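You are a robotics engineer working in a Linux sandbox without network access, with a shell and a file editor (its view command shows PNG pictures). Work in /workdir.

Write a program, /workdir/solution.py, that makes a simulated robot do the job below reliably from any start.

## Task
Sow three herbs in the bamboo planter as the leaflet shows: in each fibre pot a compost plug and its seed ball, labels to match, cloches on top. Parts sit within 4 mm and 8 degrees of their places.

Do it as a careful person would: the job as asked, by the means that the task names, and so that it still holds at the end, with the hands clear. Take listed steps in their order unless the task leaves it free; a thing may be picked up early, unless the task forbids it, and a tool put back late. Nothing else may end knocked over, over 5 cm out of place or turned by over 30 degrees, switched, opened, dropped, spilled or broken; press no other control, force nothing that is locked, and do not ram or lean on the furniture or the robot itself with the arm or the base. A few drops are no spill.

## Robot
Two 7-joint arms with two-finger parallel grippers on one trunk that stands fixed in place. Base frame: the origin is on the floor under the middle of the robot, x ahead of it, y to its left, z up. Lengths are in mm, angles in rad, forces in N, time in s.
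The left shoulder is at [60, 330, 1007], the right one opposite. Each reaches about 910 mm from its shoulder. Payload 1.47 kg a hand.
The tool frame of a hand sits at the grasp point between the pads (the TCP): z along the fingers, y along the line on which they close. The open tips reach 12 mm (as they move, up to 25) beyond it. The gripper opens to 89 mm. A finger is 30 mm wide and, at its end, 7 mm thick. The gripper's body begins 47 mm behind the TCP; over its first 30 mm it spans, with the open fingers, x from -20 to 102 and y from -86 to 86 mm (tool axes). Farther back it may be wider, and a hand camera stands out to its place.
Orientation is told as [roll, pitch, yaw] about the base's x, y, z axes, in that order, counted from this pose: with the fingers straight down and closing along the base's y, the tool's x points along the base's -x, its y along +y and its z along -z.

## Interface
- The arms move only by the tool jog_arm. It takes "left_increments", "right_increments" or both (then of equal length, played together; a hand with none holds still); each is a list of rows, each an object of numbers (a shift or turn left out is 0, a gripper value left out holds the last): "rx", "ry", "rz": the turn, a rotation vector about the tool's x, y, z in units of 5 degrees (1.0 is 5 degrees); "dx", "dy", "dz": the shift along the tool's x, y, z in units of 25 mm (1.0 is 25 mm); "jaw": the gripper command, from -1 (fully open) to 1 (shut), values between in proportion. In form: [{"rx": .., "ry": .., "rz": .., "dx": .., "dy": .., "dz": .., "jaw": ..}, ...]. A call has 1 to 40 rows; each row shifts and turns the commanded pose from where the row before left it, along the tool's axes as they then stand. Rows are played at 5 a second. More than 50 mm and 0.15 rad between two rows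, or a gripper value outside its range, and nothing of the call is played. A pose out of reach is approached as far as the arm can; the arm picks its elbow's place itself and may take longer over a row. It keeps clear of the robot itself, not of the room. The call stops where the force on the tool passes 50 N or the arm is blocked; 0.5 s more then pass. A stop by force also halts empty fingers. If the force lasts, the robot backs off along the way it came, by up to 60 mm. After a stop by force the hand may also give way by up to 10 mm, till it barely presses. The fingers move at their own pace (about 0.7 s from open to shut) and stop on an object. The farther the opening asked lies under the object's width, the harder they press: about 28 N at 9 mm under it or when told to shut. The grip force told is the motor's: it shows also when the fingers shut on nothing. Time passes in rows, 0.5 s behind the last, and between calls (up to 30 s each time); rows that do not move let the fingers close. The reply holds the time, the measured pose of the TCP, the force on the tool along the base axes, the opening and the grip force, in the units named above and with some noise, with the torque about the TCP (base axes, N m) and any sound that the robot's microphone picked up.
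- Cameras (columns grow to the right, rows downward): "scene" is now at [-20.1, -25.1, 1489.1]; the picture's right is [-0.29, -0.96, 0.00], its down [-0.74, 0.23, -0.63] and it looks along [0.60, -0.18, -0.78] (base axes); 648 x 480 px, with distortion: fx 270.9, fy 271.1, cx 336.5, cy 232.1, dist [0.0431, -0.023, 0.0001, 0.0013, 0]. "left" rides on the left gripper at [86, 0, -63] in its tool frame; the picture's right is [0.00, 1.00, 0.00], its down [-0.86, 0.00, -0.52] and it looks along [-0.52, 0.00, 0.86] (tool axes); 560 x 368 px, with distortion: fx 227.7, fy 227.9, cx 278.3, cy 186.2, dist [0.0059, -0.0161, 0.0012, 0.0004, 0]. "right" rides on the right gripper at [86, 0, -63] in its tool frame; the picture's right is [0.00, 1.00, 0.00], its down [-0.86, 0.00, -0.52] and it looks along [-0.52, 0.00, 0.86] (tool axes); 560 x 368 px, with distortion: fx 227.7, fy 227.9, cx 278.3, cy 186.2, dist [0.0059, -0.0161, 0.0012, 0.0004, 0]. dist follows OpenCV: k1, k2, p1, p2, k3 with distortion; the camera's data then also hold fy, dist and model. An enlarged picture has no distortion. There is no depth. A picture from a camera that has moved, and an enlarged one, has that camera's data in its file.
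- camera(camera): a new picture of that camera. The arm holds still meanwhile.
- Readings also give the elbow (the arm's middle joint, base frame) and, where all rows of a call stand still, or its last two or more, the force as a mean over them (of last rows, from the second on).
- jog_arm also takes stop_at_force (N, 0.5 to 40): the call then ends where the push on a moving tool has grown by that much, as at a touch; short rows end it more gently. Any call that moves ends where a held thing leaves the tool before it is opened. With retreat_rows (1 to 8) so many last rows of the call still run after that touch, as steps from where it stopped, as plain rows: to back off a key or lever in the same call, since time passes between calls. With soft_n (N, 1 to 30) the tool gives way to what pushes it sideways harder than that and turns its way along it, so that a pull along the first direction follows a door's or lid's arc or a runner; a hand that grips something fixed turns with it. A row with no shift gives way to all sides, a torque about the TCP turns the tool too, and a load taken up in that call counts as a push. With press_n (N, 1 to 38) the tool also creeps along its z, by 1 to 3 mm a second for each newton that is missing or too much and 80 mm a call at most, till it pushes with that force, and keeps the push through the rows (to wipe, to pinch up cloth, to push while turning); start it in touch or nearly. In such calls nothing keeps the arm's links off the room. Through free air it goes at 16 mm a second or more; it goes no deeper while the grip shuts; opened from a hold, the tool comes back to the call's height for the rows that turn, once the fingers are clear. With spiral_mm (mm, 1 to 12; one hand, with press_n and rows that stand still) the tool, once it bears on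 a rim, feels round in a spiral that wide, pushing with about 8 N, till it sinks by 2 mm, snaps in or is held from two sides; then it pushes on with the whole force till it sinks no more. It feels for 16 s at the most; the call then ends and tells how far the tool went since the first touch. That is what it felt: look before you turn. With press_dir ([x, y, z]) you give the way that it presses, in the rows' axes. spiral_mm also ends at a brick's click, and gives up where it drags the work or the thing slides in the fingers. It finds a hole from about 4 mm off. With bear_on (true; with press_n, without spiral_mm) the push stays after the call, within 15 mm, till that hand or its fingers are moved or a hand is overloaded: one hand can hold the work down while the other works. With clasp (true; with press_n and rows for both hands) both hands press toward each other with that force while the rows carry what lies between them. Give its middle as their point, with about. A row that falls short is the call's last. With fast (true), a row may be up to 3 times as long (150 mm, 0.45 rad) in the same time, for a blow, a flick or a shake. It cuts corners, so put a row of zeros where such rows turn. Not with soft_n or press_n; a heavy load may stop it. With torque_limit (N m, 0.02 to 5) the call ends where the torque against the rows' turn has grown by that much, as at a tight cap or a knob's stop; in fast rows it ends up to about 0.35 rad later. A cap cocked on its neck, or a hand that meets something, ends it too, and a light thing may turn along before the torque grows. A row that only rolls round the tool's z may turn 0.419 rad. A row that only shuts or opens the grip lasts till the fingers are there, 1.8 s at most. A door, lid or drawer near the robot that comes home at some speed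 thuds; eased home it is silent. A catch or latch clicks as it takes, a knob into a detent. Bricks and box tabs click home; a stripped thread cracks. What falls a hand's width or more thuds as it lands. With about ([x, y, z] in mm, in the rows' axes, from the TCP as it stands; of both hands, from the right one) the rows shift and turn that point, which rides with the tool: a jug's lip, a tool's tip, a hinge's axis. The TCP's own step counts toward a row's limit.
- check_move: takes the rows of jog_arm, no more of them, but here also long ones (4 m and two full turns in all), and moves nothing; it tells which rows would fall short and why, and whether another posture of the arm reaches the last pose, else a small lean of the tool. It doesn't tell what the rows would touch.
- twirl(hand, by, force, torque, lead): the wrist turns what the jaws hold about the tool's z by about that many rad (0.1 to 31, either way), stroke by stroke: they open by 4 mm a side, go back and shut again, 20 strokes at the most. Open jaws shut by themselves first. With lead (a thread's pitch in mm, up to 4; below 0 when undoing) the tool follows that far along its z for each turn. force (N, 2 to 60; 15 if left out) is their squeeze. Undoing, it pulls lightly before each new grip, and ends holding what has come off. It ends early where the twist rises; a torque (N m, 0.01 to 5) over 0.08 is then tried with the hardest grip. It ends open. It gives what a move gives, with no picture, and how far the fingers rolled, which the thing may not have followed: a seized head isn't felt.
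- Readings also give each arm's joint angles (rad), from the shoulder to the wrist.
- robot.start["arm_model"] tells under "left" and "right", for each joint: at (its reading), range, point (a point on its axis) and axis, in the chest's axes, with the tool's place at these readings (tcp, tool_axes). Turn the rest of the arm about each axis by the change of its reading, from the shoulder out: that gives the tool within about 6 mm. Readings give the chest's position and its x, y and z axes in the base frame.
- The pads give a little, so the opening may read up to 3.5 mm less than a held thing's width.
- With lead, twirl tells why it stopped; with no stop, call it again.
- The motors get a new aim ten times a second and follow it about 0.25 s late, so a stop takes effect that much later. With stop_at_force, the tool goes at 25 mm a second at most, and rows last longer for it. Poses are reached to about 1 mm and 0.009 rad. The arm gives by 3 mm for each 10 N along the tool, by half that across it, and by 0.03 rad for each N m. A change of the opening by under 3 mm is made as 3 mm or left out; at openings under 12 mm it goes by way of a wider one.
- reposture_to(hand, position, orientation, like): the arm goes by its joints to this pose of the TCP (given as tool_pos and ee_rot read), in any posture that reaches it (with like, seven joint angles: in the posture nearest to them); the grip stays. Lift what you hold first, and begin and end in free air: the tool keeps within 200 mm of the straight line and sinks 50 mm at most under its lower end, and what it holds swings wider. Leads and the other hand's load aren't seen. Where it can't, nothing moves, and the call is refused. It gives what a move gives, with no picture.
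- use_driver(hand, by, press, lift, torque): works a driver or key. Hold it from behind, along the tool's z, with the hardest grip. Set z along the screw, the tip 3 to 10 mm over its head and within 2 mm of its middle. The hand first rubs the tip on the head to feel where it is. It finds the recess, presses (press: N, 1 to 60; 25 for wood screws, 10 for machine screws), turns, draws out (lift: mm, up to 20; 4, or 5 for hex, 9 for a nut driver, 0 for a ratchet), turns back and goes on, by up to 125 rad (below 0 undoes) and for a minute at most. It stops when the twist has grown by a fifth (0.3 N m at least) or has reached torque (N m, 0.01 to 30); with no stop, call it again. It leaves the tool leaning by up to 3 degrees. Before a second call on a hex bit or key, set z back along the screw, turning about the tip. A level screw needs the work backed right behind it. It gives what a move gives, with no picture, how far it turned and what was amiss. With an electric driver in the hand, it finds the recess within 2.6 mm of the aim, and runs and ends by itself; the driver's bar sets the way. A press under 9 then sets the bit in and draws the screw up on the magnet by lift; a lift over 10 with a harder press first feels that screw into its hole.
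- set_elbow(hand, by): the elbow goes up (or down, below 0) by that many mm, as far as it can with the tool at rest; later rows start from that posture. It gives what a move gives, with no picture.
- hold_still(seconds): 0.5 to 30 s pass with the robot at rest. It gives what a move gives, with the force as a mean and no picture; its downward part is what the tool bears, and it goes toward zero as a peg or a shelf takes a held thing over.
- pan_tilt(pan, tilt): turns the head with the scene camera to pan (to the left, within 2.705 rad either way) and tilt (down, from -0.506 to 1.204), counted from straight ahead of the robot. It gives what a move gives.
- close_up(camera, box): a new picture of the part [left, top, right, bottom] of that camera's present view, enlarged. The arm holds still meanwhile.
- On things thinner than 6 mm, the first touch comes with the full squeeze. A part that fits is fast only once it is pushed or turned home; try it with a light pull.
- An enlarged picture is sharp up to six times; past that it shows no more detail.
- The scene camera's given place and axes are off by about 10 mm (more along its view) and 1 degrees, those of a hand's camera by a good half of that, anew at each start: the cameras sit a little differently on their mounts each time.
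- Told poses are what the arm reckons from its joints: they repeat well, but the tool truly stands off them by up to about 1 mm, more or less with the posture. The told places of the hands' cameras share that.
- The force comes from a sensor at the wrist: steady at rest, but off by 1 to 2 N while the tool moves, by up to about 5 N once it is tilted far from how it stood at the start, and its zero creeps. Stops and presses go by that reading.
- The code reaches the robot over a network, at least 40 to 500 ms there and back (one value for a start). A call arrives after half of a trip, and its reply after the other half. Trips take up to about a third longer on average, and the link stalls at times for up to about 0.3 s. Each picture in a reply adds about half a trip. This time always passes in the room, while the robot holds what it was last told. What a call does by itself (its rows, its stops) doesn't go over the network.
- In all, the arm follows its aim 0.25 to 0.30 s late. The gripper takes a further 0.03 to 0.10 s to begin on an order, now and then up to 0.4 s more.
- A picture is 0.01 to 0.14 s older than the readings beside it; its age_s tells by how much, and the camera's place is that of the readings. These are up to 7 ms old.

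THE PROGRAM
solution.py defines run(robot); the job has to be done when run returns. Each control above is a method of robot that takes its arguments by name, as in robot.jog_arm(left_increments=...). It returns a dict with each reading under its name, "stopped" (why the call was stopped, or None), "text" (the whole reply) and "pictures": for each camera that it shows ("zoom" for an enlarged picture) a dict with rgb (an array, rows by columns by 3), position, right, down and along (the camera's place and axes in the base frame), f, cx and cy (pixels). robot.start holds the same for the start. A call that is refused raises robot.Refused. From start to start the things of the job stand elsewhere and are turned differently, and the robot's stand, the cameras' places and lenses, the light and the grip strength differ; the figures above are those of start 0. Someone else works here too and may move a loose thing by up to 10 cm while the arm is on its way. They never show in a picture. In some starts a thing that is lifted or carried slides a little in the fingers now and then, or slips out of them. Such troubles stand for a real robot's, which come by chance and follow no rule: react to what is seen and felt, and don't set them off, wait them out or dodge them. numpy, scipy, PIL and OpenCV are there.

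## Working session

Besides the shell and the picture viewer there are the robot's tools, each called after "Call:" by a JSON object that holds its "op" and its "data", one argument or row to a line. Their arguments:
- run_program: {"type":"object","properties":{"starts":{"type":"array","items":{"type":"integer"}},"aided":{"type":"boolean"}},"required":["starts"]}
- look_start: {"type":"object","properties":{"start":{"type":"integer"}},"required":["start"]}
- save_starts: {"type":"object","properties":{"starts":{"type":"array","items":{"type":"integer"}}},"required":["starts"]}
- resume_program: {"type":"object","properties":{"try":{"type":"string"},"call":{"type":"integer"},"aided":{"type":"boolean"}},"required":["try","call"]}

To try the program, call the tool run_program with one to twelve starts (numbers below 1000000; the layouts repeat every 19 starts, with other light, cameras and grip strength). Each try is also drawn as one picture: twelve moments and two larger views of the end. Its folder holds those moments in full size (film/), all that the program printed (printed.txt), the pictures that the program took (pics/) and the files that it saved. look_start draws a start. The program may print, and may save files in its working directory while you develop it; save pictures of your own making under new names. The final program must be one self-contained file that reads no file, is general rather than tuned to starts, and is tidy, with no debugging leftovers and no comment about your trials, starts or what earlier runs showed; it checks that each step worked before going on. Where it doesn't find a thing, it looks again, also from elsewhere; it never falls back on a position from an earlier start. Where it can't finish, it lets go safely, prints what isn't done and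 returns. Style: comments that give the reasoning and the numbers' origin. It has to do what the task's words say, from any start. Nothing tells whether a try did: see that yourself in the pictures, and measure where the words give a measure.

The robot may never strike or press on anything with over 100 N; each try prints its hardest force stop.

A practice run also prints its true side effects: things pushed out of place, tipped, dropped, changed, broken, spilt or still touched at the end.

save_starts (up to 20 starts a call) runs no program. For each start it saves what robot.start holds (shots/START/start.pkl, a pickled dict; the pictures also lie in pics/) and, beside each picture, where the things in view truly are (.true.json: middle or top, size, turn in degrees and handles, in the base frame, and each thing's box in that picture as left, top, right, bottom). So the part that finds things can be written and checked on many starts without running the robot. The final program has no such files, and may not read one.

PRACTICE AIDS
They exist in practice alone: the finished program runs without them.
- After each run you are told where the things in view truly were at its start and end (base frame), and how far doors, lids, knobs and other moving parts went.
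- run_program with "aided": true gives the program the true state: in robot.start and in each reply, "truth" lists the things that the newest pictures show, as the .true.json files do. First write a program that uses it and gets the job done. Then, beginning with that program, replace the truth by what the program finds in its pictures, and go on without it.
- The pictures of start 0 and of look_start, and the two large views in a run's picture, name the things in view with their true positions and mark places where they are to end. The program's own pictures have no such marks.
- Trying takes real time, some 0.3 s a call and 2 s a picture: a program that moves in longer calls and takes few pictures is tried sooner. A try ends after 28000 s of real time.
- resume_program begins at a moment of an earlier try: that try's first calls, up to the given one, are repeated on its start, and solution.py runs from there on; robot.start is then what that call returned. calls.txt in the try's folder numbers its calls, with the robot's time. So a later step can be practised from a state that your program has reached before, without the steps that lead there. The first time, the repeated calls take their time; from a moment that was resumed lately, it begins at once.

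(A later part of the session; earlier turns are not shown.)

```bash
cd /workdir && cat src/d_arm.py && sed -n 1,330p src/e_job.py
```

```text
# ---------------------------------------------------------------------------- the robot

class Setback(Exception):
    """A step did not work; the job may go on after a new look."""


def read_pose(reply, hand):
    return Pose(np.array(reply[f"{hand}_tool_pos"], float),
                Rotation.from_euler("xyz", reply[f"{hand}_ee_rot"]).as_matrix() @ FINGERS_DOWN)


def rows_through(start, poses):
    """Rows for jog_arm, in its units of 25 mm and 5 degrees."""
    rows = []
    for before, pose in zip([start] + poses, poses):
        step = before.inverse() @ pose
        values = np.r_[step.p / 25.0, Rotation.from_matrix(step.R).as_rotvec(degrees=True) / 5.0]
        rows.append(dict(zip(("dx", "dy", "dz", "rx", "ry", "rz"), values.tolist())))
    return rows


class Arm:
    """The right arm, its gripper and its camera."""

    def __init__(self, robot):
        self.robot = robot
        self.read(robot.start)
        self.aim = self.tool
        self.lens = View(robot.start["pictures"]["right"])
        self.camera_in_tool = self.tool.inverse() @ self.lens.told
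        self.mount, self.gains = None, 1.0  # set by the calibration
        self.load, self.grip = None, None   # the part in the hand and its pose there
        self.source = None                  # the stance at which it was taken

    def read(self, reply):
        self.tool = read_pose(reply, "right")
        self.opening, self.squeeze = reply["right_grip_width"], reply["right_grip_force"]
        return reply.get("stopped")

    @property
    def stance(self):
        return Stance.of(self.tool)

    def take_home_posture(self):
        """Elbow up and wrist unflipped, off to the right where the head sees past the arm.
        From this posture all of the table is reached without a change of branch."""
        self.read(self.robot.reposture_to(
            hand="right", position=[400.0, -560.0, 1100.0], orientation=[0.0, 0.0, 1.05],
            like=[-1.0, -0.2, 0.4, 1.9, 0.1, 1.5, 1.5]))
        self.aim = self.tool

    def set_jaws(self, opening):
        if abs(opening - self.opening) > 1.0:
            self.read(self.robot.jog_arm(
                right_increments=[{"jaw": float(1.0 - 2.0 * opening / FULL_OPENING)}]))

    def holds_something(self):
        """Empty fingers reach the opening asked without force, or shut on each other.  A soft
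        pot can make the force flicker, so a low reading is taken again."""
        if self.squeeze < 1.5:
            self.read(self.robot.hold_still(seconds=0.5))
        return self.squeeze > 1.5 and self.opening > 1.0

    def move(self, *goals, pace=40.0, touch=None):
        """Go straight from goal to goal and come to rest.  With touch, stop at that force.
        Returns whether the way was free."""
        poses = [step.pose for start, goal in zip((self.stance,) + goals, goals)
                 for step in start.steps_to(goal, pace)]
        poses += poses[-1:] * 2
        limit = {} if touch is None else {"stop_at_force": touch}
        while poses:
            # Rows go on from the last aim.  The joints stick within some 0.6 mm of it, so
            # only half of the last miss is made up for: all of it would set them hunting.
            miss = self.aim.inverse() @ self.tool
            half = Rotation.from_rotvec(Rotation.from_matrix(miss.R).as_rotvec() / 2).as_matrix()
            rows = rows_through(self.aim @ Pose(miss.p / 2, half), poses[:40])
            stopped = self.read(self.robot.jog_arm(right_increments=rows, **limit))
            self.aim = poses[:40][-1]
            stopped = stopped or np.linalg.norm(self.aim.p - self.tool.p) > 15.0
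            if stopped:
                self.aim = self.tool
            if self.load and not self.holds_something():
                raise Setback(f"the {self.load} slipped out of the fingers")
            if stopped:
                return False
            poses = poses[40:]
        return True

    def slide(self, way, force):
        """Shift the tool by way while it presses on what it touches with that force."""
        poses = [self.tool.shifted(share * way) for share in (0, 0, 0.25, 0.5, 0.75, 1, 1, 1)]
        self.read(self.robot.jog_arm(right_increments=rows_through(self.tool, poses),
                                     press_n=force))
        self.aim = self.tool

    def settle_at(self, goal, within=1.0, point=(0.0, 0.0, 0.0), along=np.eye(3)):
        """Bring a point of the tool to where it is at goal, to within so much along those
        directions."""
        for _ in range(6):
            miss = goal.pose(point) - self.tool(point)
            if np.linalg.norm(along @ miss) < within and np.linalg.norm(miss) < 1.5 \
                    and np.linalg.norm(goal.p - self.tool.p) < 1.5:
                return
            if not self.move(goal):
                raise Setback("the hand was stopped on its way")
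        if np.linalg.norm(goal.p - self.tool.p) > 3.0:
            raise Setback("the hand did not get to its place")

    def look(self, at=None, span=None):
        """A picture from the hand: all of its view, or span mm of it round a point."""
        if at is None:
            picture = self.robot.camera(camera="right")["pictures"]["right"]
        else:
            self.lens.camera = self.tool @ self.camera_in_tool @ (self.mount or Pose(np.zeros(3)))
            picture = close_up(self.robot, "right", self.lens, at, span)
        view = View(picture, self.mount, self.gains)
        self.tool = view.told @ self.camera_in_tool.inverse()
        for box in hand_boxes(self.opening)[:6]:
            view.hide(self.tool(box_corners(*box)), 2.0 if self.mount else 7.0)
        return view


def close_up(robot, camera, view, at, span):
    """An enlarged picture of what lies within span mm round a point of that camera's view."""
    size = view.size * np.clip(span * view.scale(at) / view.size[0], 1 / 6, 1.0)
    corner = np.clip(view.project(at) - size / 2, 0, view.size - size)
    box = [int(v) for v in np.r_[corner, corner + size]]
    return robot.close_up(camera=camera, box=box)["pictures"]["zoom"]


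def park_left_arm(robot):
    """Straight out to its own side, at a height where nothing stands."""
    start = read_pose(robot.start, "left")
    goal = np.array([400.0, 330.0, 1100.0])
    count = int(np.linalg.norm(goal - start.p) / 40.0) + 1
    poses = [start.shifted((goal - start.p) * (i + 1) / count) for i in range(count)]
    robot.jog_arm(left_increments=rows_through(start, poses))


# ---------------------------------------------------------------------------- the table

STEPS = (Pot, Plug, Ball, Label, Cloche)  # the leaflet's order


def grid(corners, spacing):
    """Points all over the parallelogram with those four corners."""
    a, b = corners[1] - corners[0], corners[3] - corners[0]
    s, t = np.meshgrid(*[np.linspace(0, 1, int(np.linalg.norm(v) / spacing) + 2) for v in (a, b)])
    return corners[0] + s.reshape(-1, 1) * a + t.reshape(-1, 1) * b


class Table:
    """What is known to stand on the table."""

    def __init__(self, planter):
        self.planter = planter
        self.leaflet = None
        self.herbs = list(HERBS)
        self.parts = []
        self.block = None  # corners of the top of the block that holds the labels
        self.spots = []    # places that are known to be on the table

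    @property
    def z(self):
        return self.planter.p[2] - PLANTER_HEIGHT

    def seat(self, kind, station):
        return self.planter @ upright(STATIONS[station], *kind.seat)

    def colour(self, kind, station):
        return self.herbs[station] if kind in (Ball, Label) else None

    def like(self, kind, colour):
        return [p for p in self.parts if isinstance(p, kind) and p.colour is colour]

    def lacks(self, kind, colour):
        """How many such parts are not accounted for."""
        return (1 if colour else len(STATIONS)) - len(self.like(kind, colour))

    def placed(self, kind, station):
        return next((p for p in self.parts if isinstance(p, kind) and p.station == station), None)

    def obstacles(self, without=()):
        clouds = [self.planter(grid(rectangle(PLANTER_HALF), 12.0))]
        clouds += [p.pose(p.body[::1 + len(p.body) // 60]) for p in self.parts if p not in without]
        if self.leaflet:
            clouds.append(self.leaflet(grid(LEAFLET, 16.0)))
        if self.block is not None:
            clouds.append(grid(self.block, 10.0))
        return np.vstack(clouds)

    def note_layout(self):
        """What the parts tell as they are laid out: the labels show where their block is,
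        and the table surely runs on between the pots and the plugs."""
        labels = [p.pose.p for p in self.parts if isinstance(p, Label)]
        if len(labels) > 1:
            frame = upright(*np.mean(labels, axis=0)[:2], self.z, bearing(labels[1] - labels[0]))
            self.block = frame(rectangle(BLOCK_HALF, BLOCK_HEIGHT))
        places = [p.pose.p for p in self.parts if isinstance(p, (Pot, Plug))]
        self.spots = [(a + b) / 2 for a, b in itertools.combinations_with_replacement(places, 2)]

    def free_spots(self, part):
        """The five spots with the most room, and with 60 mm round them at least."""
        points = self.obstacles([part])
        room = [np.linalg.norm((points - spot)[:, :2], axis=1).min() for spot in self.spots]
        return [self.spots[i] for i in np.argsort(room)[::-1][:5] if room[i] > 60.0]

    def uncluttered(self, view):
        """The picture without the known parts and without the leaflet's drawings of them."""
        return view.without([p.pose(p.body) for p in self.parts]
                            + ([self.leaflet(LEAFLET)] if self.leaflet else []))

    def could_hold(self, part, pose):
        """Whether a part can really be there: in reach, and neither in the table nor in the
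        planter, whose wells and coloured dots look like parts."""
        local = self.planter.inverse()(pose([0.0, 0.0, part.height / 2]))
        return (np.linalg.norm(pose.p - SHOULDER) < 1020.0
                and pose(part.body)[:, 2].min() > self.z - 6.0
                and (local[2] > 0.0 or (np.abs(local[:2]) > PLANTER_HALF + 5.0).any()))

    def notice(self, views, kind, colour):
        """Add the parts of one kind that these pictures show standing as they were laid out."""
        part, level = kind(colour), np.r_[self.planter.p[:2], self.z + kind.stand]
        sightings = [(fit.match ** 4 * view.scale(fit.pose.p), fit.pose) for view in views
                     for fit in find_standing(view, part, level, 560.0)
                     if self.could_hold(part, fit.pose)]
        # A place counts by all the sightings near it, and the sharpest of those tells the pose.
        while sightings and self.lacks(kind, colour):
            near = np.array([[np.linalg.norm(a.p - b.p) < 20.0 for _, a in sightings]
                             for _, b in sightings])
            group = near[np.argmax(near @ [weight for weight, _ in sightings])]
            best = max((s for s, member in zip(sightings, group) if member), key=lambda s: s[0])
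            self.parts.append(kind(colour, best[1]))
            sightings = [s for s, member in zip(sightings, group) if not member]

    def notice_stray(self, views, kind, colour, near):
        """Add one such part that these two pictures show, wherever and however it has come to
        rest.  Returns whether there was one."""
        part = kind(colour)
        for station in range(len(STATIONS)):
            if self.colour(kind, station) is colour and not self.placed(kind, station) \
                    and self.try_seat(views, part, station):
                self.parts.append(part)
                return True
        views = [self.uncluttered(view) for view in views]
        shapes = [kind(colour)] + ([FlatLabel(colour)] if kind is Label else [])
        found = [(fit, part) for part in shapes
                 for z in (self.z + part.stand / 2, self.planter.p[2])
                 for fit in find_stray(views, part, np.r_[near[:2], z], 320.0)
                 if self.could_hold(part, fit.pose)]
        if found:
            fit, part = max(found, key=lambda pair: pair[0].match)
            part.pose = self.at_rest(part, fit.pose)
            self.parts.append(part)
        return bool(found)

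    def at_rest(self, part, pose):
        """A pose that was measured from afar, set right on the level that the part rests on."""
        for tilt in (0.0, part.lying):
            if tilt is not None and abs(pose.tilt - tilt) < STRAIGHT and type(part) is not Label:
                pose = part.laid(pose([0.0, 0.0, part.height / 2]), bearing(pose.R[:, 2]), tilt)
        gaps = np.array([self.z, self.z + part.stand, self.planter.p[2]]) \
            - pose(part.body)[:, 2].min()
        gap = min(gaps, key=abs)
        return pose.shifted(gap * UP) if abs(gap) < 6.0 else pose

    def try_seat(self, views, part, station):
        """Measure the part at that station; returns whether it shows there.  It counts as in
        place within 3 mm and 6 degrees, which leaves the rest of the task's 4 mm and 8 degrees
        for the error of measuring.  What lies deep in a pot cannot be taken out again."""
        seat, part.sunk = self.seat(part, station), part.buried
        moves = freedom(4, 4, 0.5, 0.0 if isinstance(part, Ball) else 2.0)
        fit = max((part.fit(views, seat.shifted(by), moves, 5.0)
                   for by in [np.zeros(3), *circle(3.0, 0.0, 5)]), key=lambda fit: fit.match)
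        if fit.match < 0.55 or fit.seen < 0.3:
            return False
        part.pose = fit.pose
        if part.holder or self.miss(part, station) < 3.0 and fit.pose.tilt < 6.0:
            part.station = station
        return True

    def miss(self, part, station):
        return float(np.linalg.norm((part.middle - self.seat(part, station).p)[:2]))

    def move_planter(self, pose):
        shift = pose @ self.planter.inverse()
        for part in self.parts:
            if part.station is not None:
                part.pose = shift @ part.pose
        self.planter = pose


# ---------------------------------------------------------------------------- the job

@dataclass
class Plan:
    grip: Pose
    take: Stance
    put: Stance
    seats: bool  # whether it ends in the planter rather than on a free spot


class Sower:
    # Where the hand looks from: x, y and z in the planter's frame, heading against the
    # planter's, pitch.  Each shows the planter and, beyond it, one side of the table.  The
    # four headings and the two pitches set the camera's mount apart from the planter's place.
    LOOKOUTS = ((0, -70, 176, 90, 0), (-110, -30, 190, 180, 20), (0, -50, 226, 270, 25),
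                (20, -50, 200, 340, 0))

    def __init__(self, robot):
        self.robot = robot
        self.arm = Arm(robot)
        self.table = None

    # ---- finding things

    def lookouts(self):
        planter = self.table.planter
        stances = [Stance(planter([x, y, z]), planter.yaw + heading, pitch)
                   for x, y, z, heading, pitch in self.LOOKOUTS]
        return [Stance(s.p, s.outward + np.clip(s.heading - s.outward, 35.0, 325.0), s.pitch)
                for s in stances]

    def look_from_head(self):
        """The head's pictures and the planter in them.  The head turns if it is not in view."""
        ahead = np.array([600.0, -100.0, TABLE_Z + PLANTER_HEIGHT])
        for pan in (None, -0.3, 0.2, -0.8):
            if pan is not None:
                self.robot.pan_tilt(pan=pan, tilt=0.85)
            wide = View(self.robot.camera(camera="scene")["pictures"]["scene"])
            near = View(close_up(self.robot, "scene", wide, ahead + [0, -100, 0], 1000.0))
            fit = find_planter(near, ahead, 500.0) or find_planter(wide, ahead, 500.0)
            if fit:
                return wide, near, fit.pose
        raise Setback("the planter is nowhere to be seen")

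    def survey(self):
        """Find the planter, calibrate the hand camera on it, and find everything else."""
        arm = self.arm
        arm.take_home_posture()
        wide, near, rough = self.look_from_head()
        table = self.table = Table(upright(*rough.p[:2], TABLE_Z + PLANTER_HEIGHT, rough.yaw))
        table.leaflet = find_leaflet(wide, rough)
        sightings, close, around = [], [], []
        for stance in self.lookouts():
            self.travel(stance, margin=40.0)
            view = arm.look(table.planter.p, 360.0)
            fit = find_planter(view, table.planter.p, 220.0)
            if fit:
                fit = fit_outline([view], planter_outline(True), fit.pose, freedom(5, 5, 5, 1, 1),
                                  (1.5, 1.0, 1.0))
                sightings.append((view.told, view.told.inverse() @ fit.pose))
                close.append(view)
            around.append(arm.look())
        if len(sightings) < 3:
            raise Setback("the hand camera does not find the planter")
        mount, planter, misfit = solve_mount(sightings)
        if misfit.max() > 5.0:
            raise Setback("the planter moved while it was being measured")

        arm.mount, table.planter = mount, planter
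        for view in close + around:
            view.camera = view.told @ mount
        for view in (wide, near):
            view.camera = planter @ rough.inverse() @ view.told
        arm.gains = white_balance(close[0], planter)
        near.rebalance(white_balance(near, planter))
        for view in close + around:
            view.rebalance(arm.gains)
        table.leaflet = find_leaflet(wide, planter)
        table.herbs = next(filter(None, (read_herbs(v, planter) for v in close)), table.herbs)
        views = [table.uncluttered(view) for view in [near] + around]
        for kind in STEPS:
            for colour in HERBS if kind in (Ball, Label) else (None,):
                table.notice(views, kind, colour)
        table.note_layout()

    def search(self, kind, colour, near):
        """Look for the parts of that kind that are not accounted for: from two sides over the
        place near which one was last, then from the lookouts."""
        table = self.table
        stances = []
        for heading in table.planter.yaw + np.array([180.0, 90.0, 270.0]):
            # 190 mm up and 50 mm back, the fingers leave that place in the picture's middle.
            place = np.r_[near[:2], table.z + 190.0] + turn("z", heading) @ [50.0, 0.0, 0.0]
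            stances.append(Stance(place, heading, 20.0))
        for stance in stances + self.lookouts():
            pair = [stance.aside(-35.0), stance.aside(35.0)]
            if any(s.spare_reach() < 5.0 or self.room(s, FULL_OPENING, table.obstacles()) < 15.0
                   for s in pair):
                continue
            views = []
            for outlook in pair:
                self.travel(outlook, margin=60.0)  # the lost part may stand on the planter
                self.arm.set_jaws(FULL_OPENING)
                views.append(self.arm.look())
            while table.lacks(kind, colour) and table.notice_stray(views, kind, colour, stance.p):
                pass
            if not table.lacks(kind, colour):
                return

    def watch_planter(self, view):
        """Take the planter's place from this picture.  That takes out the error of the arm's
        posture, and follows the planter if it has been pushed."""
        table = self.table
        empty = all(p.station is None for p in table.parts)
        fit = fit_outline([table.uncluttered(view)], planter_outline(empty), table.planter,
                          freedom(2, 2, yaw=1), (5, 3, 1.5, 1))
        if fit.match < 0.5:
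            fit = find_planter(self.arm.look(), table.planter.p, 280.0, empty)
        if fit is None:
            raise Setback("the planter is not where it was")
        table.move_planter(upright(*fit.pose.p[:2], table.planter.p[2], fit.pose.yaw))

    # ---- planning

    @staticmethod
    def ways(start, goal):
        """Ways up, across and down, the shortest first.  Some bow towards the shoulder, which
        leads round the leaflet and keeps a high way within reach."""
        for extra, bow in sorted(itertools.product(range(0, 200, 10), (0, 80, 160)),
                                 key=lambda way: 2.0 * way[0] + way[1]):
            z = max(start.p[2], goal.p[2]) + extra
            up, over = start.raised(z - start.p[2]), goal.raised(z - goal.p[2])
            middle = (up.p + over.p) / 2
            middle += bow * unit((SHOULDER - middle) * [1.0, 1.0, 0.0])
            heading, pitch = (up.heading + over.heading) / 2, (up.pitch + over.pitch) / 2
            yield up, Stance(middle, heading, pitch), over

    def travel(self, goal, margin=12.0):
        """Go there by the shortest way that clears everything by margin, or else by the most."""
        arm, start = self.arm, self.arm.stance
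        if np.linalg.norm(goal.p - start.p) + 2 * abs(goal.heading - start.heading) > 12.0:
            boxes = hand_boxes(arm.opening)
            if arm.load:
                held = arm.grip(arm.load.body)
                boxes.append((held.min(axis=0), held.max(axis=0)))
            points = self.table.obstacles([arm.load])
            most, best = 5.0, None
            for up, middle, over in self.ways(start, goal):
                steps = up.steps_to(middle, 20.0) + middle.steps_to(over, 20.0)
                if min(step.spare_reach() for step in steps) < 0.0:
                    continue
                room = min(clearance(step.pose, boxes, points) for step in [up] + steps)
                if room > most + 1.0:
                    most, best = room, (up, up, middle, over, over, goal)
                if most > margin:
                    break
            if best is None:
                raise Setback("there is no free way")
            if not arm.move(*best, pace=30.0 if arm.load else 40.0):
                raise Setback("the hand was stopped on its way")
        arm.settle_at(goal, 1.5)

    def room(self, stance, opening, points):
        """How far the hand keeps from those points and, but for its fingertips, from the table.
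        That counts fourfold, since its height is known much better than the places of things."""
        boxes = hand_boxes(opening)
        return min(clearance(stance.pose, boxes, points),
                   4.0 * (lowest(stance.pose, boxes[2:]) - self.table.z))

    @staticmethod
    def stance_for(pose, grip, heading):
        """The stance at which a part that is held with that grip has that pose."""
        axis = turn("z", -heading) @ pose.R[:, 2]
        pitch = np.degrees(np.arctan2(grip.R[0, 2], -grip.R[2, 2]) + np.arctan2(axis[0], axis[2]))
        return Stance(pose.p - hand_axes(heading, pitch) @ grip.p, heading, float(pitch))
```

```bash
cd /workdir && sed -n 331,640p src/e_job.py; cat debug.py; cat build.sh exp.sh rs.sh x_sab.py dl.py mkstate.py
```

```text
    def best_stance(self, part, pose, grip, opening, carry, points):
        """(cost, stance) of the best heading to hold the part there and to raise it to the
        height carry.  With the camera over the planter's far end the hand sees along all of it."""
        options = []
        for heading in part.headings(pose):
            stance = self.stance_for(pose, grip, heading)
            reach = min(stance.spare_reach(), stance.raised(carry - pose.p[2]).spare_reach())
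            if reach < 10.0 or not -38.0 < stance.pitch < 66.0:
                continue
            room = self.room(stance, opening, points)
            if room > 1.0:
                swing = abs(wrap(heading - self.table.planter.yaw - 180.0))
                cost = 4.0 * max(0.0, 12.0 - room) + 0.25 * abs(stance.pitch) + 0.05 * swing
                options.append((cost, stance))
        return min(options, key=lambda option: option[0], default=(np.inf, None))

    def best_plan(self, part, grips, goals, station=None):
        """The cheapest way to bring the part to one of the goals with one of the grips, or None.
        The hand pitches only as far as the reach, the neighbours or the part's tilt call for."""
        table, source = self.table, part.straightened()
        at_source = table.obstacles([part])
        # The fingers end just over the pot that takes a plug or a ball.
        inside = part.holder and station is not None
        at_goal = table.obstacles([part] + [p for p in table.parts
                                            if inside and p.station == station])
        carry = table.planter.p[2] + (95.0 if isinstance(part, (Cloche, Label)) else 50.0)
        least, plan = np.inf, None
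        for grip in grips:
            first, take = self.best_stance(part, source, grip, part.jaws[0], carry, at_source)
            for goal in goals if first < least else []:
                second, put = self.best_stance(part, goal, grip, part.jaws[2], carry, at_goal)
                if first + second < least:
                    least, plan = first + second, Plan(grip, take, put, station is not None)
        return plan

    def plan(self, part, station):
        """A fallen part is first stood up on a free spot; a label cannot stand, and goes straight
        to its slot.  If it lies awkwardly for that, it is laid down again across the arm's way."""
        seat = [self.table.seat(part, station).shifted(part.drop * UP)]
        if not part.fallen:
            pitches = sorted(range(-25 if part.pose.tilt > STRAIGHT else 0, 60, 5), key=abs)
            return self.best_plan(part, [part.grip(pitch) for pitch in pitches], seat, station)
        grips = [part.righting_grip(pitch) for pitch in range(-105, 106, 5)]
        spots = self.table.free_spots(part)
        if isinstance(part, Label):
            plan = self.best_plan(part, grips, seat, station)
        else:
            plan = self.best_plan(part, grips, [upright(*spot) for spot in spots])
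        across = [part.laid(spot, bearing(spot - SHOULDER) + 90.0, part.lying) for spot in spots]
        return plan or self.best_plan(part, grips, [
            pose.shifted((self.table.z - pose(part.body)[:, 2].min()) * UP) for pose in across])

    # ---- taking and putting

    def take(self, part, grip, heading):
        """Look at the part from just over it until it shows where it is expected, grip it and
        lift it clear."""
        arm = self.arm
        arm.set_jaws(part.jaws[0])
        grasp = self.stance_for(part.straightened(), grip, heading)
        hover = 17.0 + part.pose(part.body)[:, 2].max() - lowest(grasp.pose, hand_boxes(part.width))
        slanting = []
        # A second look, from the side, tells how a part leans and how a label is turned.
        if isinstance(part, Label) or part.pose.tilt > STRAIGHT:
            points = self.table.obstacles()
            self.travel(max((grasp.raised(hover).aside(by) for by in (-60.0, 60.0)),
                            key=lambda s: min(s.spare_reach(), self.room(s, arm.opening, points))))
            slanting.append(arm.look(part.middle, 170.0))
        for _ in range(6):
            self.travel(grasp.raised(hover))
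            fit = part.locate([arm.look(part.middle, 150.0)] + slanting, part.pose, 8.0)
            if fit.match < part.least_match:
                raise Setback(f"the {part} is not where it was")
            part.pose, before = fit.pose, grasp
            heading = min(part.headings(part.pose), key=lambda h: abs(wrap(h - before.heading)))
            grasp = self.stance_for(part.straightened(), grip, heading)
            if np.linalg.norm(grasp.p - before.p) + 0.2 * abs(grasp.heading - before.heading) < 1.5:
                break
        else:
            raise Setback(f"the {part} does not stay still")

        arm.move(grasp, pace=6.0, touch=4.0)
        if arm.tool.p[2] > grasp.p[2] + 4.5:
            raise Setback(f"the fingers met something on the way down to the {part}")
        if isinstance(part, Pot):
            arm.set_jaws(62.0)  # a short last stroke does not hit the thin wall
        arm.set_jaws(part.jaws[1])
        if not arm.holds_something() or arm.opening > part.width + 5.0:
            arm.set_jaws(part.jaws[0])
            raise Setback(f"the fingers did not close on the {part}")
        arm.load, arm.source = part, arm.stance
        arm.grip = arm.tool.inverse() @ grasp.pose @ grip
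        part.sunk, part.held = 0.0, True
        if not arm.move(arm.stance.raised(34.0), pace=12.0):
            raise Setback(f"the {part} did not come up with the hand")

    def measure_load(self, view):
        """The pads keep the part between them, but it may have slid or turned there."""
        arm, part = self.arm, self.arm.load
        expected = arm.tool @ arm.grip
        across = arm.tool.R[:, 1]
        ahead, zero = np.cross(across, UP), np.zeros(3)
        sink = 0.3 if isinstance(part, Label) else 2.0  # seen edge on, a label shows no size
        moves = [np.r_[3.0 * ahead, zero], np.r_[3.0 * across, zero], np.r_[sink * UP, zero]]
        if not isinstance(part, Ball):
            moves.append(np.r_[zero, 3.0 * across])
        if isinstance(part, (Label, Plug)):  # a plug may lie along one pad with its taper
            moves.append(np.r_[zero, (3.0 if isinstance(part, Plug) else 0.5) * ahead])
        fit = max((part.fit([view], expected, moves, reach, part.pinch) for reach in (3.0, 10.0)),
                  key=lambda fit: fit.match)
        if fit.match < 0.5:
            raise Setback(f"the {part} is not in the fingers as it should be")
        # Half hidden by the fingers, a round part is measured to some 1 mm along the line of
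        # sight.  A smaller change than twice that says less than the look before the grip.
        shift = fit.pose.p - expected.p
        steady = np.hypot(shift @ ahead, shift[2]) < 2.0 and not isinstance(part, Label)
        part.pose = expected.shifted((shift @ across) * across) if steady else fit.pose
        arm.grip = arm.tool.inverse() @ part.pose

    def target(self, part, station):
        """The pose to bring the part to.  A plug or a ball has at least 1.4 mm of play in what
        takes it; 1 mm of that is used to make up for the miss of that part."""
        seat = self.table.seat(part, station)
        if part.holder is None:
            return seat
        miss = (self.table.placed(part.holder, station).middle - seat.p) * [1.0, 1.0, 0.0]
        return seat.shifted(miss * max(0.0, 1.0 - 1.0 / (np.linalg.norm(miss) + 1e-6)))

    def line_up(self, part, station, heading, aside):
        """Hold the part just over its way in, by a picture that shows both it and the planter.
        Returns the stance that would seat it."""
        arm, table = self.arm, self.table
        label, lift = isinstance(part, Label), part.entry + 7.0
        last = None
        for _ in range(4):
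            target = self.target(part, station).shifted(aside * table.planter.R[:, 1])
            heading = min(part.headings(target), key=lambda h: abs(wrap(h - heading)))
            seated = self.stance_for(target, arm.grip, heading)
            # A label would hide its slot from the camera, so it is held back for the picture.
            back = turn("z", heading) @ [16.0 if label else 0.0, 0.0, 0.0]
            outlook = Stance(seated.p + back + lift * UP, heading, seated.pitch)
            if last and np.linalg.norm(outlook.pose(arm.grip.p) - last.pose(arm.grip.p)) < 2.5:
                break
            self.travel(outlook)
            last = outlook
            view = arm.look(target.p + (lift + 8.0) * UP, 210.0)
            self.measure_load(view)
            self.watch_planter(view)
        else:
            raise Setback(f"the {part} does not stay still")
        if label:
            arm.settle_at(seated.raised(lift), 0.35, arm.grip.p, table.planter.R[:, 1])
        else:
            arm.settle_at(seated.raised(lift), 0.7, arm.grip.p, np.eye(3)[:2])
        return seated

    def put(self, part, station, heading):
        """Lower the part into its place until it touches down, and let it go."""
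        arm = self.arm
        # A label has 0.8 mm of play in its slot: if it lands beside it, feel to either side.
        for aside in (0.0, 0.0, 0.7, -0.7, 1.4, -1.4):
            seated = self.line_up(part, station, heading, aside)
            goal = seated.raised(part.drop)
            if not arm.move(goal, pace=4.0, touch=3.0) and isinstance(part, Label) \
                    and arm.tool.p[2] < seated.p[2] + part.entry - 3.5:
                arm.move(goal, pace=4.0, touch=8.0)  # its point is in, and rubs on the slot's end
            if arm.tool.p[2] < goal.p[2] + 8.0:  # on any rim it would have stopped far higher
                break
            arm.move(seated.raised(part.entry + 7.0), pace=12.0)
        else:
            raise Setback(f"the {part} does not go into its place")
        self.release(part, self.table.seat(part, station))

    def set_down(self, part, stance):
        """Lower the part onto a free spot until it touches the table, and let it go."""
        arm = self.arm
        self.travel(stance.raised(34.0))
        arm.move(stance.raised(-4.0), pace=4.0, touch=3.0)
        self.release(part, self.table.at_rest(part, arm.tool @ arm.grip))

    def release(self, part, pose):
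        arm = self.arm
        arm.load, part.held, part.pose = None, False, pose
        arm.set_jaws(part.jaws[2])
        clear = pose(part.body)[:, 2].max() + 20.0 - lowest(arm.tool, hand_boxes(arm.opening))
        arm.move(arm.stance.raised(max(clear, 45.0)), pace=15.0)

    def centre(self, plug, station):
        """A plug may bounce aside as it lands.  Fingertips 12 mm apart fit into the pot and
        bridge its hollow; they press on it lightly and slide it to the middle."""
        arm, outlook = self.arm, self.arm.stance
        way = (self.table.seat(plug, station).p - plug.middle) * [1.0, 1.0, 0.0]
        on_top = Stance(plug.pose([0.0, 0.0, plug.height]) + fingertip(12.0) * UP, outlook.heading)
        arm.set_jaws(12.0)
        arm.settle_at(on_top.raised(20.0), 0.7)
        arm.move(on_top.raised(-4.0), pace=4.0, touch=2.0)
        arm.slide(way, 4.0)
        arm.move(arm.stance.raised(20.0), outlook, pace=12.0)
        arm.set_jaws(plug.jaws[2])

    def inspect(self, part, station):
        """A plug is held to 1.8 mm, since its ball adds up to 1.4 mm to that."""
        for corrections_left in (2, 1, 0):
            view = self.arm.look(part.middle, 210.0)
            self.watch_planter(view)
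            if not self.table.try_seat([view], part, station):
                raise Setback(f"the {part} is not in its place")
            if not (isinstance(part, Plug) and corrections_left
                    and self.table.miss(part, station) > 1.8):
                return
            self.centre(part, station)

    def let_go(self):
        """After a setback: return what the hand holds to where it was taken, and rise clear."""
        arm, part = self.arm, self.arm.load
        if part is not None:
            try:
                if arm.holds_something():
                    self.travel(arm.source.raised(34.0))
                    arm.move(arm.source, pace=4.0, touch=3.0)
            except Setback:
                if arm.holds_something():  # no way back: set it down on what is under it
                    foot = (arm.tool @ arm.grip).p[2]
                    arm.load = None
                    arm.move(arm.stance.raised(self.table.z - foot), pace=4.0, touch=3.0)
            arm.load = None
            arm.set_jaws(part.jaws[2])
        if self.table and arm.tool.p[2] < self.table.z + 150.0:
            arm.move(arm.stance.raised(self.table.z + 150.0 - arm.tool.p[2]), pace=15.0)

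    def fill(self, kind, station):
        """Bring a part of that kind to the station, in six attempts at most."""
        table = self.table
        colour, last_seen = table.colour(kind, station), None
        for _ in range(6):
            part = None
            try:
                if table.lacks(kind, colour):
                    self.search(kind, colour, self.arm.tool.p if last_seen is None else last_seen)
                if table.placed(kind, station):
                    return
                # The nearest part first: then none stands under its way to the station.
                # A fallen one comes last, when there is more room round it.
                loose = sorted((p for p in table.like(kind, colour) if p.station is None),
                               key=lambda p: (p.fallen, table.miss(p, station)))
                plans = ((p, self.plan(p, station)) for p in loose)
                part, plan = next((pair for pair in plans if pair[1]), (None, None))
                if part is None:
                    print(f"The hand finds no {kind(colour)} that it can get at.")
                    return
                self.take(part, plan.grip, plan.take.heading)
                if not plan.seats:
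                    self.set_down(part, plan.put)
                    continue
                self.put(part, station, plan.put.heading)
                self.inspect(part, station)
                if part.station == station:
                    return
            except Setback as setback:
                print(f"Station {station + 1}: {setback}.")
                self.let_go()
                if part is not None:
                    table.parts.remove(part)
                    last_seen = self.arm.tool.p

    def sow(self):
        for attempts_left in (2, 1, 0):
            try:
                self.survey()
                break
            except Setback:
                if not attempts_left:
                    raise
        table = self.table
        for kind in STEPS:
            # The far station first, so that nothing is carried over what is already there.
            source = [p.pose.p for p in table.parts if isinstance(p, kind)] or [table.planter.p]
            order = (0, 1, 2) if table.planter.inverse()(np.mean(source, axis=0))[0] > 0 \
                else (2, 1, 0)
            for station in order * 2:  # a part that was hemmed in may be free the second time
                if not table.placed(kind, station):
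                    self.fill(kind, station)
            if not all(table.placed(kind, station) for station in order):
                break  # the next step would cover up what is missing
        self.travel(self.lookouts()[1])

    def report(self):
        for kind in STEPS:
            for station in range(len(STATIONS)):
                part = self.table and self.table.placed(kind, station)
                if not part:
                    print(f"Not done: the {kind.name} at station {station + 1}.")
                elif self.table.miss(part, station) > 4.0:
                    print(f"Not done: the {part} at station {station + 1} sits "
                          f"{self.table.miss(part, station):.1f} mm off its place.")


def run(robot):
    sower = Sower(robot)
    try:
        park_left_arm(robot)
        sower.sow()
    except (Setback, robot.Refused) as reason:
        print(f"Giving up: {reason}")
        sower.let_go()
    sower.report()


# ---- development layer (not part of the final program)
import pickle as _pickle, time as _time, traceback as _tb, builtins as _b
np.set_printoptions(precision=2, suppress=True, linewidth=200)
_LOG=open('log.txt','w'); _S={'n':0,'calls':0,'truth':[],'t':0,'tag':''}
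def _log(*a): _LOG.write(f"[{_S['calls']} {_S['t']:.0f}s] "+' '.join(str(x) for x in a)+'\n'); _LOG.flush()
def print(*a): _log('PRINT',*a); _b.print(*a)
class _R:
    def __init__(s,r): s.r=r; s.start=r.start; s.Refused=r.Refused
    def __getattr__(s,k):
        f=getattr(s.r,k)
        def g(**kw):
            assert _S['calls']<900,'dev cap'
            rep=f(**kw); _S['calls']+=1; _S['t']=rep.get('time',_S['t'])
            if rep.get('truth'): _S['truth']=rep['truth']
            if k in('camera','close_up'):
                pic=dict(list(rep['pictures'].values())[0]); pic['png']=cv2.imencode('.png',pic.pop('rgb')[...,::-1])[1]; _S['n']+=1
                w=_S['w']; a=w.arm; P=lambda p:None if p is None else (p.p,p.R)
                _pickle.dump(dict(pic=pic,cam=kw['camera'],truth=rep.get('truth'),pose=P(a.tool),width=a.opening,mount=P(a.mount),gains=a.gains,grip=P(a.grip) if a.load else None,planter=P(w.table.planter) if w.table else None,leaflet=P(w.table.leaflet) if w.table else None,
                    parts=[(type(p).__name__,p.colour and p.colour.__name__,P(p.pose),p.station,p.sunk,p is a.load) for p in w.table.parts] if w.table else []),open(f"{_S['n']:03d}_{_S['tag']}.pkl",'wb'))
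            else:
                ex=[l[:160] for l in rep['text'].split('\n') if not l.startswith(('left','right','time','chest','head'))]
                if ex: _log('   reply',ex,rep.get('right_tool_pos'),rep.get('right_force'),rep.get('right_grip_width'))
                _S['rep']=rep
            return rep
        return g
def _wrap(cls,name,post):
    f=getattr(cls,name)
    def g(self,*a,**k):
        old=_S['tag']
        if name in('line_up','inspect'): _S['tag']=f"{type(a[0]).__name__}{a[1]}_{name}"
        if name=='take': _S['tag']=f"{type(a[0]).__name__}_take"
        if name in('search','survey'): _S['tag']=name
        try: r=f(self,*a,**k); post(self,r,*a,**k)
        finally: _S['tag']=old
        return r
    setattr(cls,name,g)
def _truth(key,near):
    T=[t for t in _S['truth'] if key in t['name']]
    if not T: return ''
    t=min(T,key=lambda t:np.linalg.norm(near-t['centre'])); return f"| est-true {near-t['centre']} tilt {t['tilt']}"
def _mv(s,r,*goals,**k):
    g=goals[-1]; e=s.tool.p-g.p; w=Rotation.from_matrix(s.tool.R@g.pose.R.T).as_rotvec(degrees=True); rep=_S['rep']
    _log('  move',g.p.round(1),round(g.heading),round(g.pitch,1),'top',round(max(x.p[2] for x in goals)),k,'err',e.round(1),w.round(1),'q',np.round(rep['right_joint angles'],1),'F',rep['right_force'],s.opening,s.squeeze,'' if r else 'STOPPED')
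_wrap(Arm,'move',_mv)
_wrap(Arm,'set_jaws',lambda s,r,o:_log('  jaws',o,s.opening,s.squeeze))
_pf=Part.fit
def _fit(s,view,start,moves,reach,pivot=None):
    f=_pf(s,view,start,moves,reach,pivot)
    if s.pose is not None and (type(s) is not Label or pivot) and 'inspect' not in _S['tag']: _log('  fit',_S['n'],s,f'm {f.match:.2f} seen {f.seen:.2f} d',(f.pose.p-start.p)@_S['w'].table.planter.R,f'tilt {f.pose.tilt:.1f}',_truth(s.name,f.pose([0,0,s.height/2])))
    return f
Part.fit=_fit
_wrap(Label,'locate',lambda s,f,v,p,r:s.pose is not None and _log('  fit',_S['n'],s,f'm {f.match:.2f} d',f.pose.p-p.p,f'tilt {f.pose.tilt:.1f} yaw {f.pose.yaw:.1f}',_truth(s.name,f.pose([0,0,s.height/2]))))
_wrap(Table,'try_seat',lambda s,r,v,p,st:_log('  SEAT',_S['n'],p,st,r,*([(s.seat(p,st).inverse()(p.middle))[:2],round(p.pose.tilt,1)] if r else [])))
_wrap(Table,'move_planter',lambda s,r,*a:_log('  planter',s.planter.p,round(s.planter.yaw,2)))
_wrap(Table,'notice_stray',lambda s,r,*a:_log('STRAY',r,*([s.parts[-1],type(s.parts[-1]).__name__,s.parts[-1].pose.p,round(s.parts[-1].pose.tilt),s.parts[-1].station,_truth(s.parts[-1].name,s.parts[-1].middle)] if r else [])))
_wrap(Sower,'survey',lambda s,r:_log('SURVEY',len(s.table.parts),s.table.planter.p,round(s.table.planter.yaw,1),'mount',s.arm.mount.p,Rotation.from_matrix(s.arm.mount.R).as_rotvec(degrees=True),[h.__name__ for h in s.table.herbs],s.table.leaflet and s.table.leaflet.p,[(str(p),p.pose.p.round().tolist()) for p in s.table.parts]))
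_sm=solve_mount
def solve_mount(x):
    r=_sm(x); _log('misfit',r[2]); return r
_wrap(Sower,'search',lambda s,r,*a:None)
_wrap(Sower,'plan',lambda s,r,p,st:_log('PLAN',p,st,p.pose.p.round(),type(p).__name__,'tilt',round(p.pose.tilt),*(['take',round(r.take.heading),round(r.take.pitch),'put',round(r.put.heading),round(r.put.pitch),r.put.p.round(),r.seats] if r else ['none'])))
_wrap(Sower,'take',lambda s,r,*a:None)
_wrap(Sower,'line_up',lambda s,r,*a:None)
_wrap(Sower,'inspect',lambda s,r,p,st:_log('INSPECT',p,st,round(s.table.miss(p,st),2),(s.table.seat(p,st).inverse()(p.middle))[:2],round(p.pose.tilt,1)))
_init=Sower.__init__
def _i(s,r): _S['w']=s; _init(s,r)
Sower.__init__=_i
_run=run
def run(robot):
    try: _run(_R(robot))
    except Exception: _log(_tb.format_exc()); raise
    _log('END cpu',_time.process_time())
cat src/[a-z]_*.py > solution.py
[ "$1" = dev ] && cat debug.py >> solution.py
python -c "import ast;ast.parse(open('solution.py').read())"; wc -l solution.py
cat src/[a-z]_*.py debug.py $1 > solution.py; python -c "import ast;ast.parse(open('solution.py').read())"
for d in runs/$1_*; do echo "== $d"; grep -E "PRINT|SABOT|STRAY|Trace|Error|PLAN.*(none|False|tilt [1-9][0-9])|$2" $d/log.txt | grep -v "Not done" | cut -c1-${3:-190}; grep -c "Not done" $d/log.txt; done

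# dev only: let go of a part in mid-air, to exercise the recovery
import random as _rnd
class _RS(_R):
    def jog_arm(s,**kw):
        w=_S.get('w'); rows=kw.get('right_increments'); load=w and w.arm.load
        if load and rows and len(rows)>9 and len(kw)==1 and _SAB.get(load.name,0)>0 and not getattr(w,'_relay',0) and load.pose.tilt<8:
            _SAB[load.name]-=1; k=_RNG.randint(0,max(1,int(len(rows)*_FR)))
            rows=[dict(r) for r in rows[:k+2]]; rows[k]['jaw']=float(1-2*load.jaws[0]/89)
            _R.__getattr__(s,'jog_arm')(right_increments=rows)
            _log('SABOTAGE',load,k)
            return _R.__getattr__(s,'jog_arm')(right_increments=[{'jaw':float(1-2*load.jaws[1]/89)}])
        return _R.__getattr__(s,'jog_arm')(**kw)
def run(robot):
    global _RNG
    _RNG=_rnd.Random(_SEED+int(robot.start['right_tool_pos'][0]*10))
    r=_RS(robot)
    try:
        if 'restore' in globals():
            w=restore(r); w.survey=lambda:None
            try: w.sow(_KINDS) if 0 else w.sow()
            except Setback as e: print('Giving up',e); w.let_go()
            w.report()
        else: _run(r)
    except _Done: pass
    except Exception: _log(_tb.format_exc()); raise
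class _Done(Exception): pass
_fill=Sower.fill
def _f(s,kind,st):
    if kind.name==_STOP: raise _Done
    _fill(s,kind,st)
Sower.fill=_f
"helpers for runs made with debug.py"
from dv import *
from show import tile
import lib
def PP(t): return None if t is None else Pose(*t)
def dview(f):
    d=load(f); v=View(d['pic'],PP(d['mount']) if d['cam']=='right' else None,d['gains'] if d['cam']=='right' else 1.0)
    if d['cam']=='right':
        for b in hand_boxes(d['width'])[:6]: v.hide(PP(d['pose'])(box_corners(*b)),2.0)
    ps=[]
    for k,c,p,st,sunk,held in d['parts']:
        q=getattr(lib,k)(c and getattr(lib,c),PP(p)); q.station=st; q.sunk=sunk; q.held=held
        if held: q.pose=PP(d['pose'])@PP(d['grip'])
        ps.append(q)
    d['P']=ps; return d,v
def pics(run,*pats): return [f for p in pats for f in sorted(glob.glob(f'runs/{run}/{p}.pkl'))]
def overlay(f,s=1.5):
    d,v=dview(f); im=draw(v,lambda v,p:[],None,s=s)
    if d['planter']: draw(v,planter_outline(False),PP(d['planter']),im,s,(255,255,0))
    for p in d['P']:
        if v.sees(p.middle[None])[0] or p.held: draw(v,p.outline,p.pose,im,s,(0,0,255) if p.held else (0,255,0))
    cv2.putText(im,f.split('/')[-1][:-4],(2,16),0,.6,(255,0,255),2); return im
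if __name__=='__main__':
    fs=pics(sys.argv[1],*[(p.zfill(3)+'_*' if p.isdigit() else p) for p in sys.argv[2:]]); tile([overlay(f) for f in fs[:12]],'m0.png',3 if len(fs)>4 else 2,600 if len(fs)>4 else 840)
"mkstate.py RUN PIC: a restore(robot) function that rebuilds the Sower as it was at that picture"
import sys,glob,pickle,base64
f=glob.glob(f'runs/{sys.argv[1]}/{sys.argv[2].zfill(3)}_*.pkl')[0]
d=pickle.load(open(f,'rb')); d.pop('pic'); d.pop('truth')
first=pickle.load(open(sorted(glob.glob(f'runs/{sys.argv[1]}/*_take.pkl'))[0],'rb'))
d['first']=first['parts']
print(f'''
import base64 as _b64
_D=_pickle.loads(_b64.b64decode({base64.b64encode(pickle.dumps(d))!r}))
def restore(robot):
    rep=dict(robot.r.hold_still(seconds=0.5)); rep['pictures']=robot.r.camera(camera='right')['pictures']; robot.start=rep
    w=Sower(robot); P=lambda t:None if t is None else Pose(*t)
    w.arm.mount,w.arm.gains=P(_D['mount']),_D['gains']; w.table=Table(P(_D['planter'])); w.table.leaflet=P(_D['leaflet'])
    w.table.parts=[globals()[k](c and globals()[c],P(p)) for k,c,p,*_ in _D['first']]; w.table.note_layout(); w.table.parts=[]
    for k,c,p,st,sunk,held in _D['parts']:
        q=globals()[k](c and globals()[c],P(p)); q.station,q.sunk,q.held=st,sunk,held; w.table.parts.append(q)
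        if held: w.arm.load,w.arm.grip,w.arm.source=q,P(_D['grip']),w.arm.stance
    return w
''')
```

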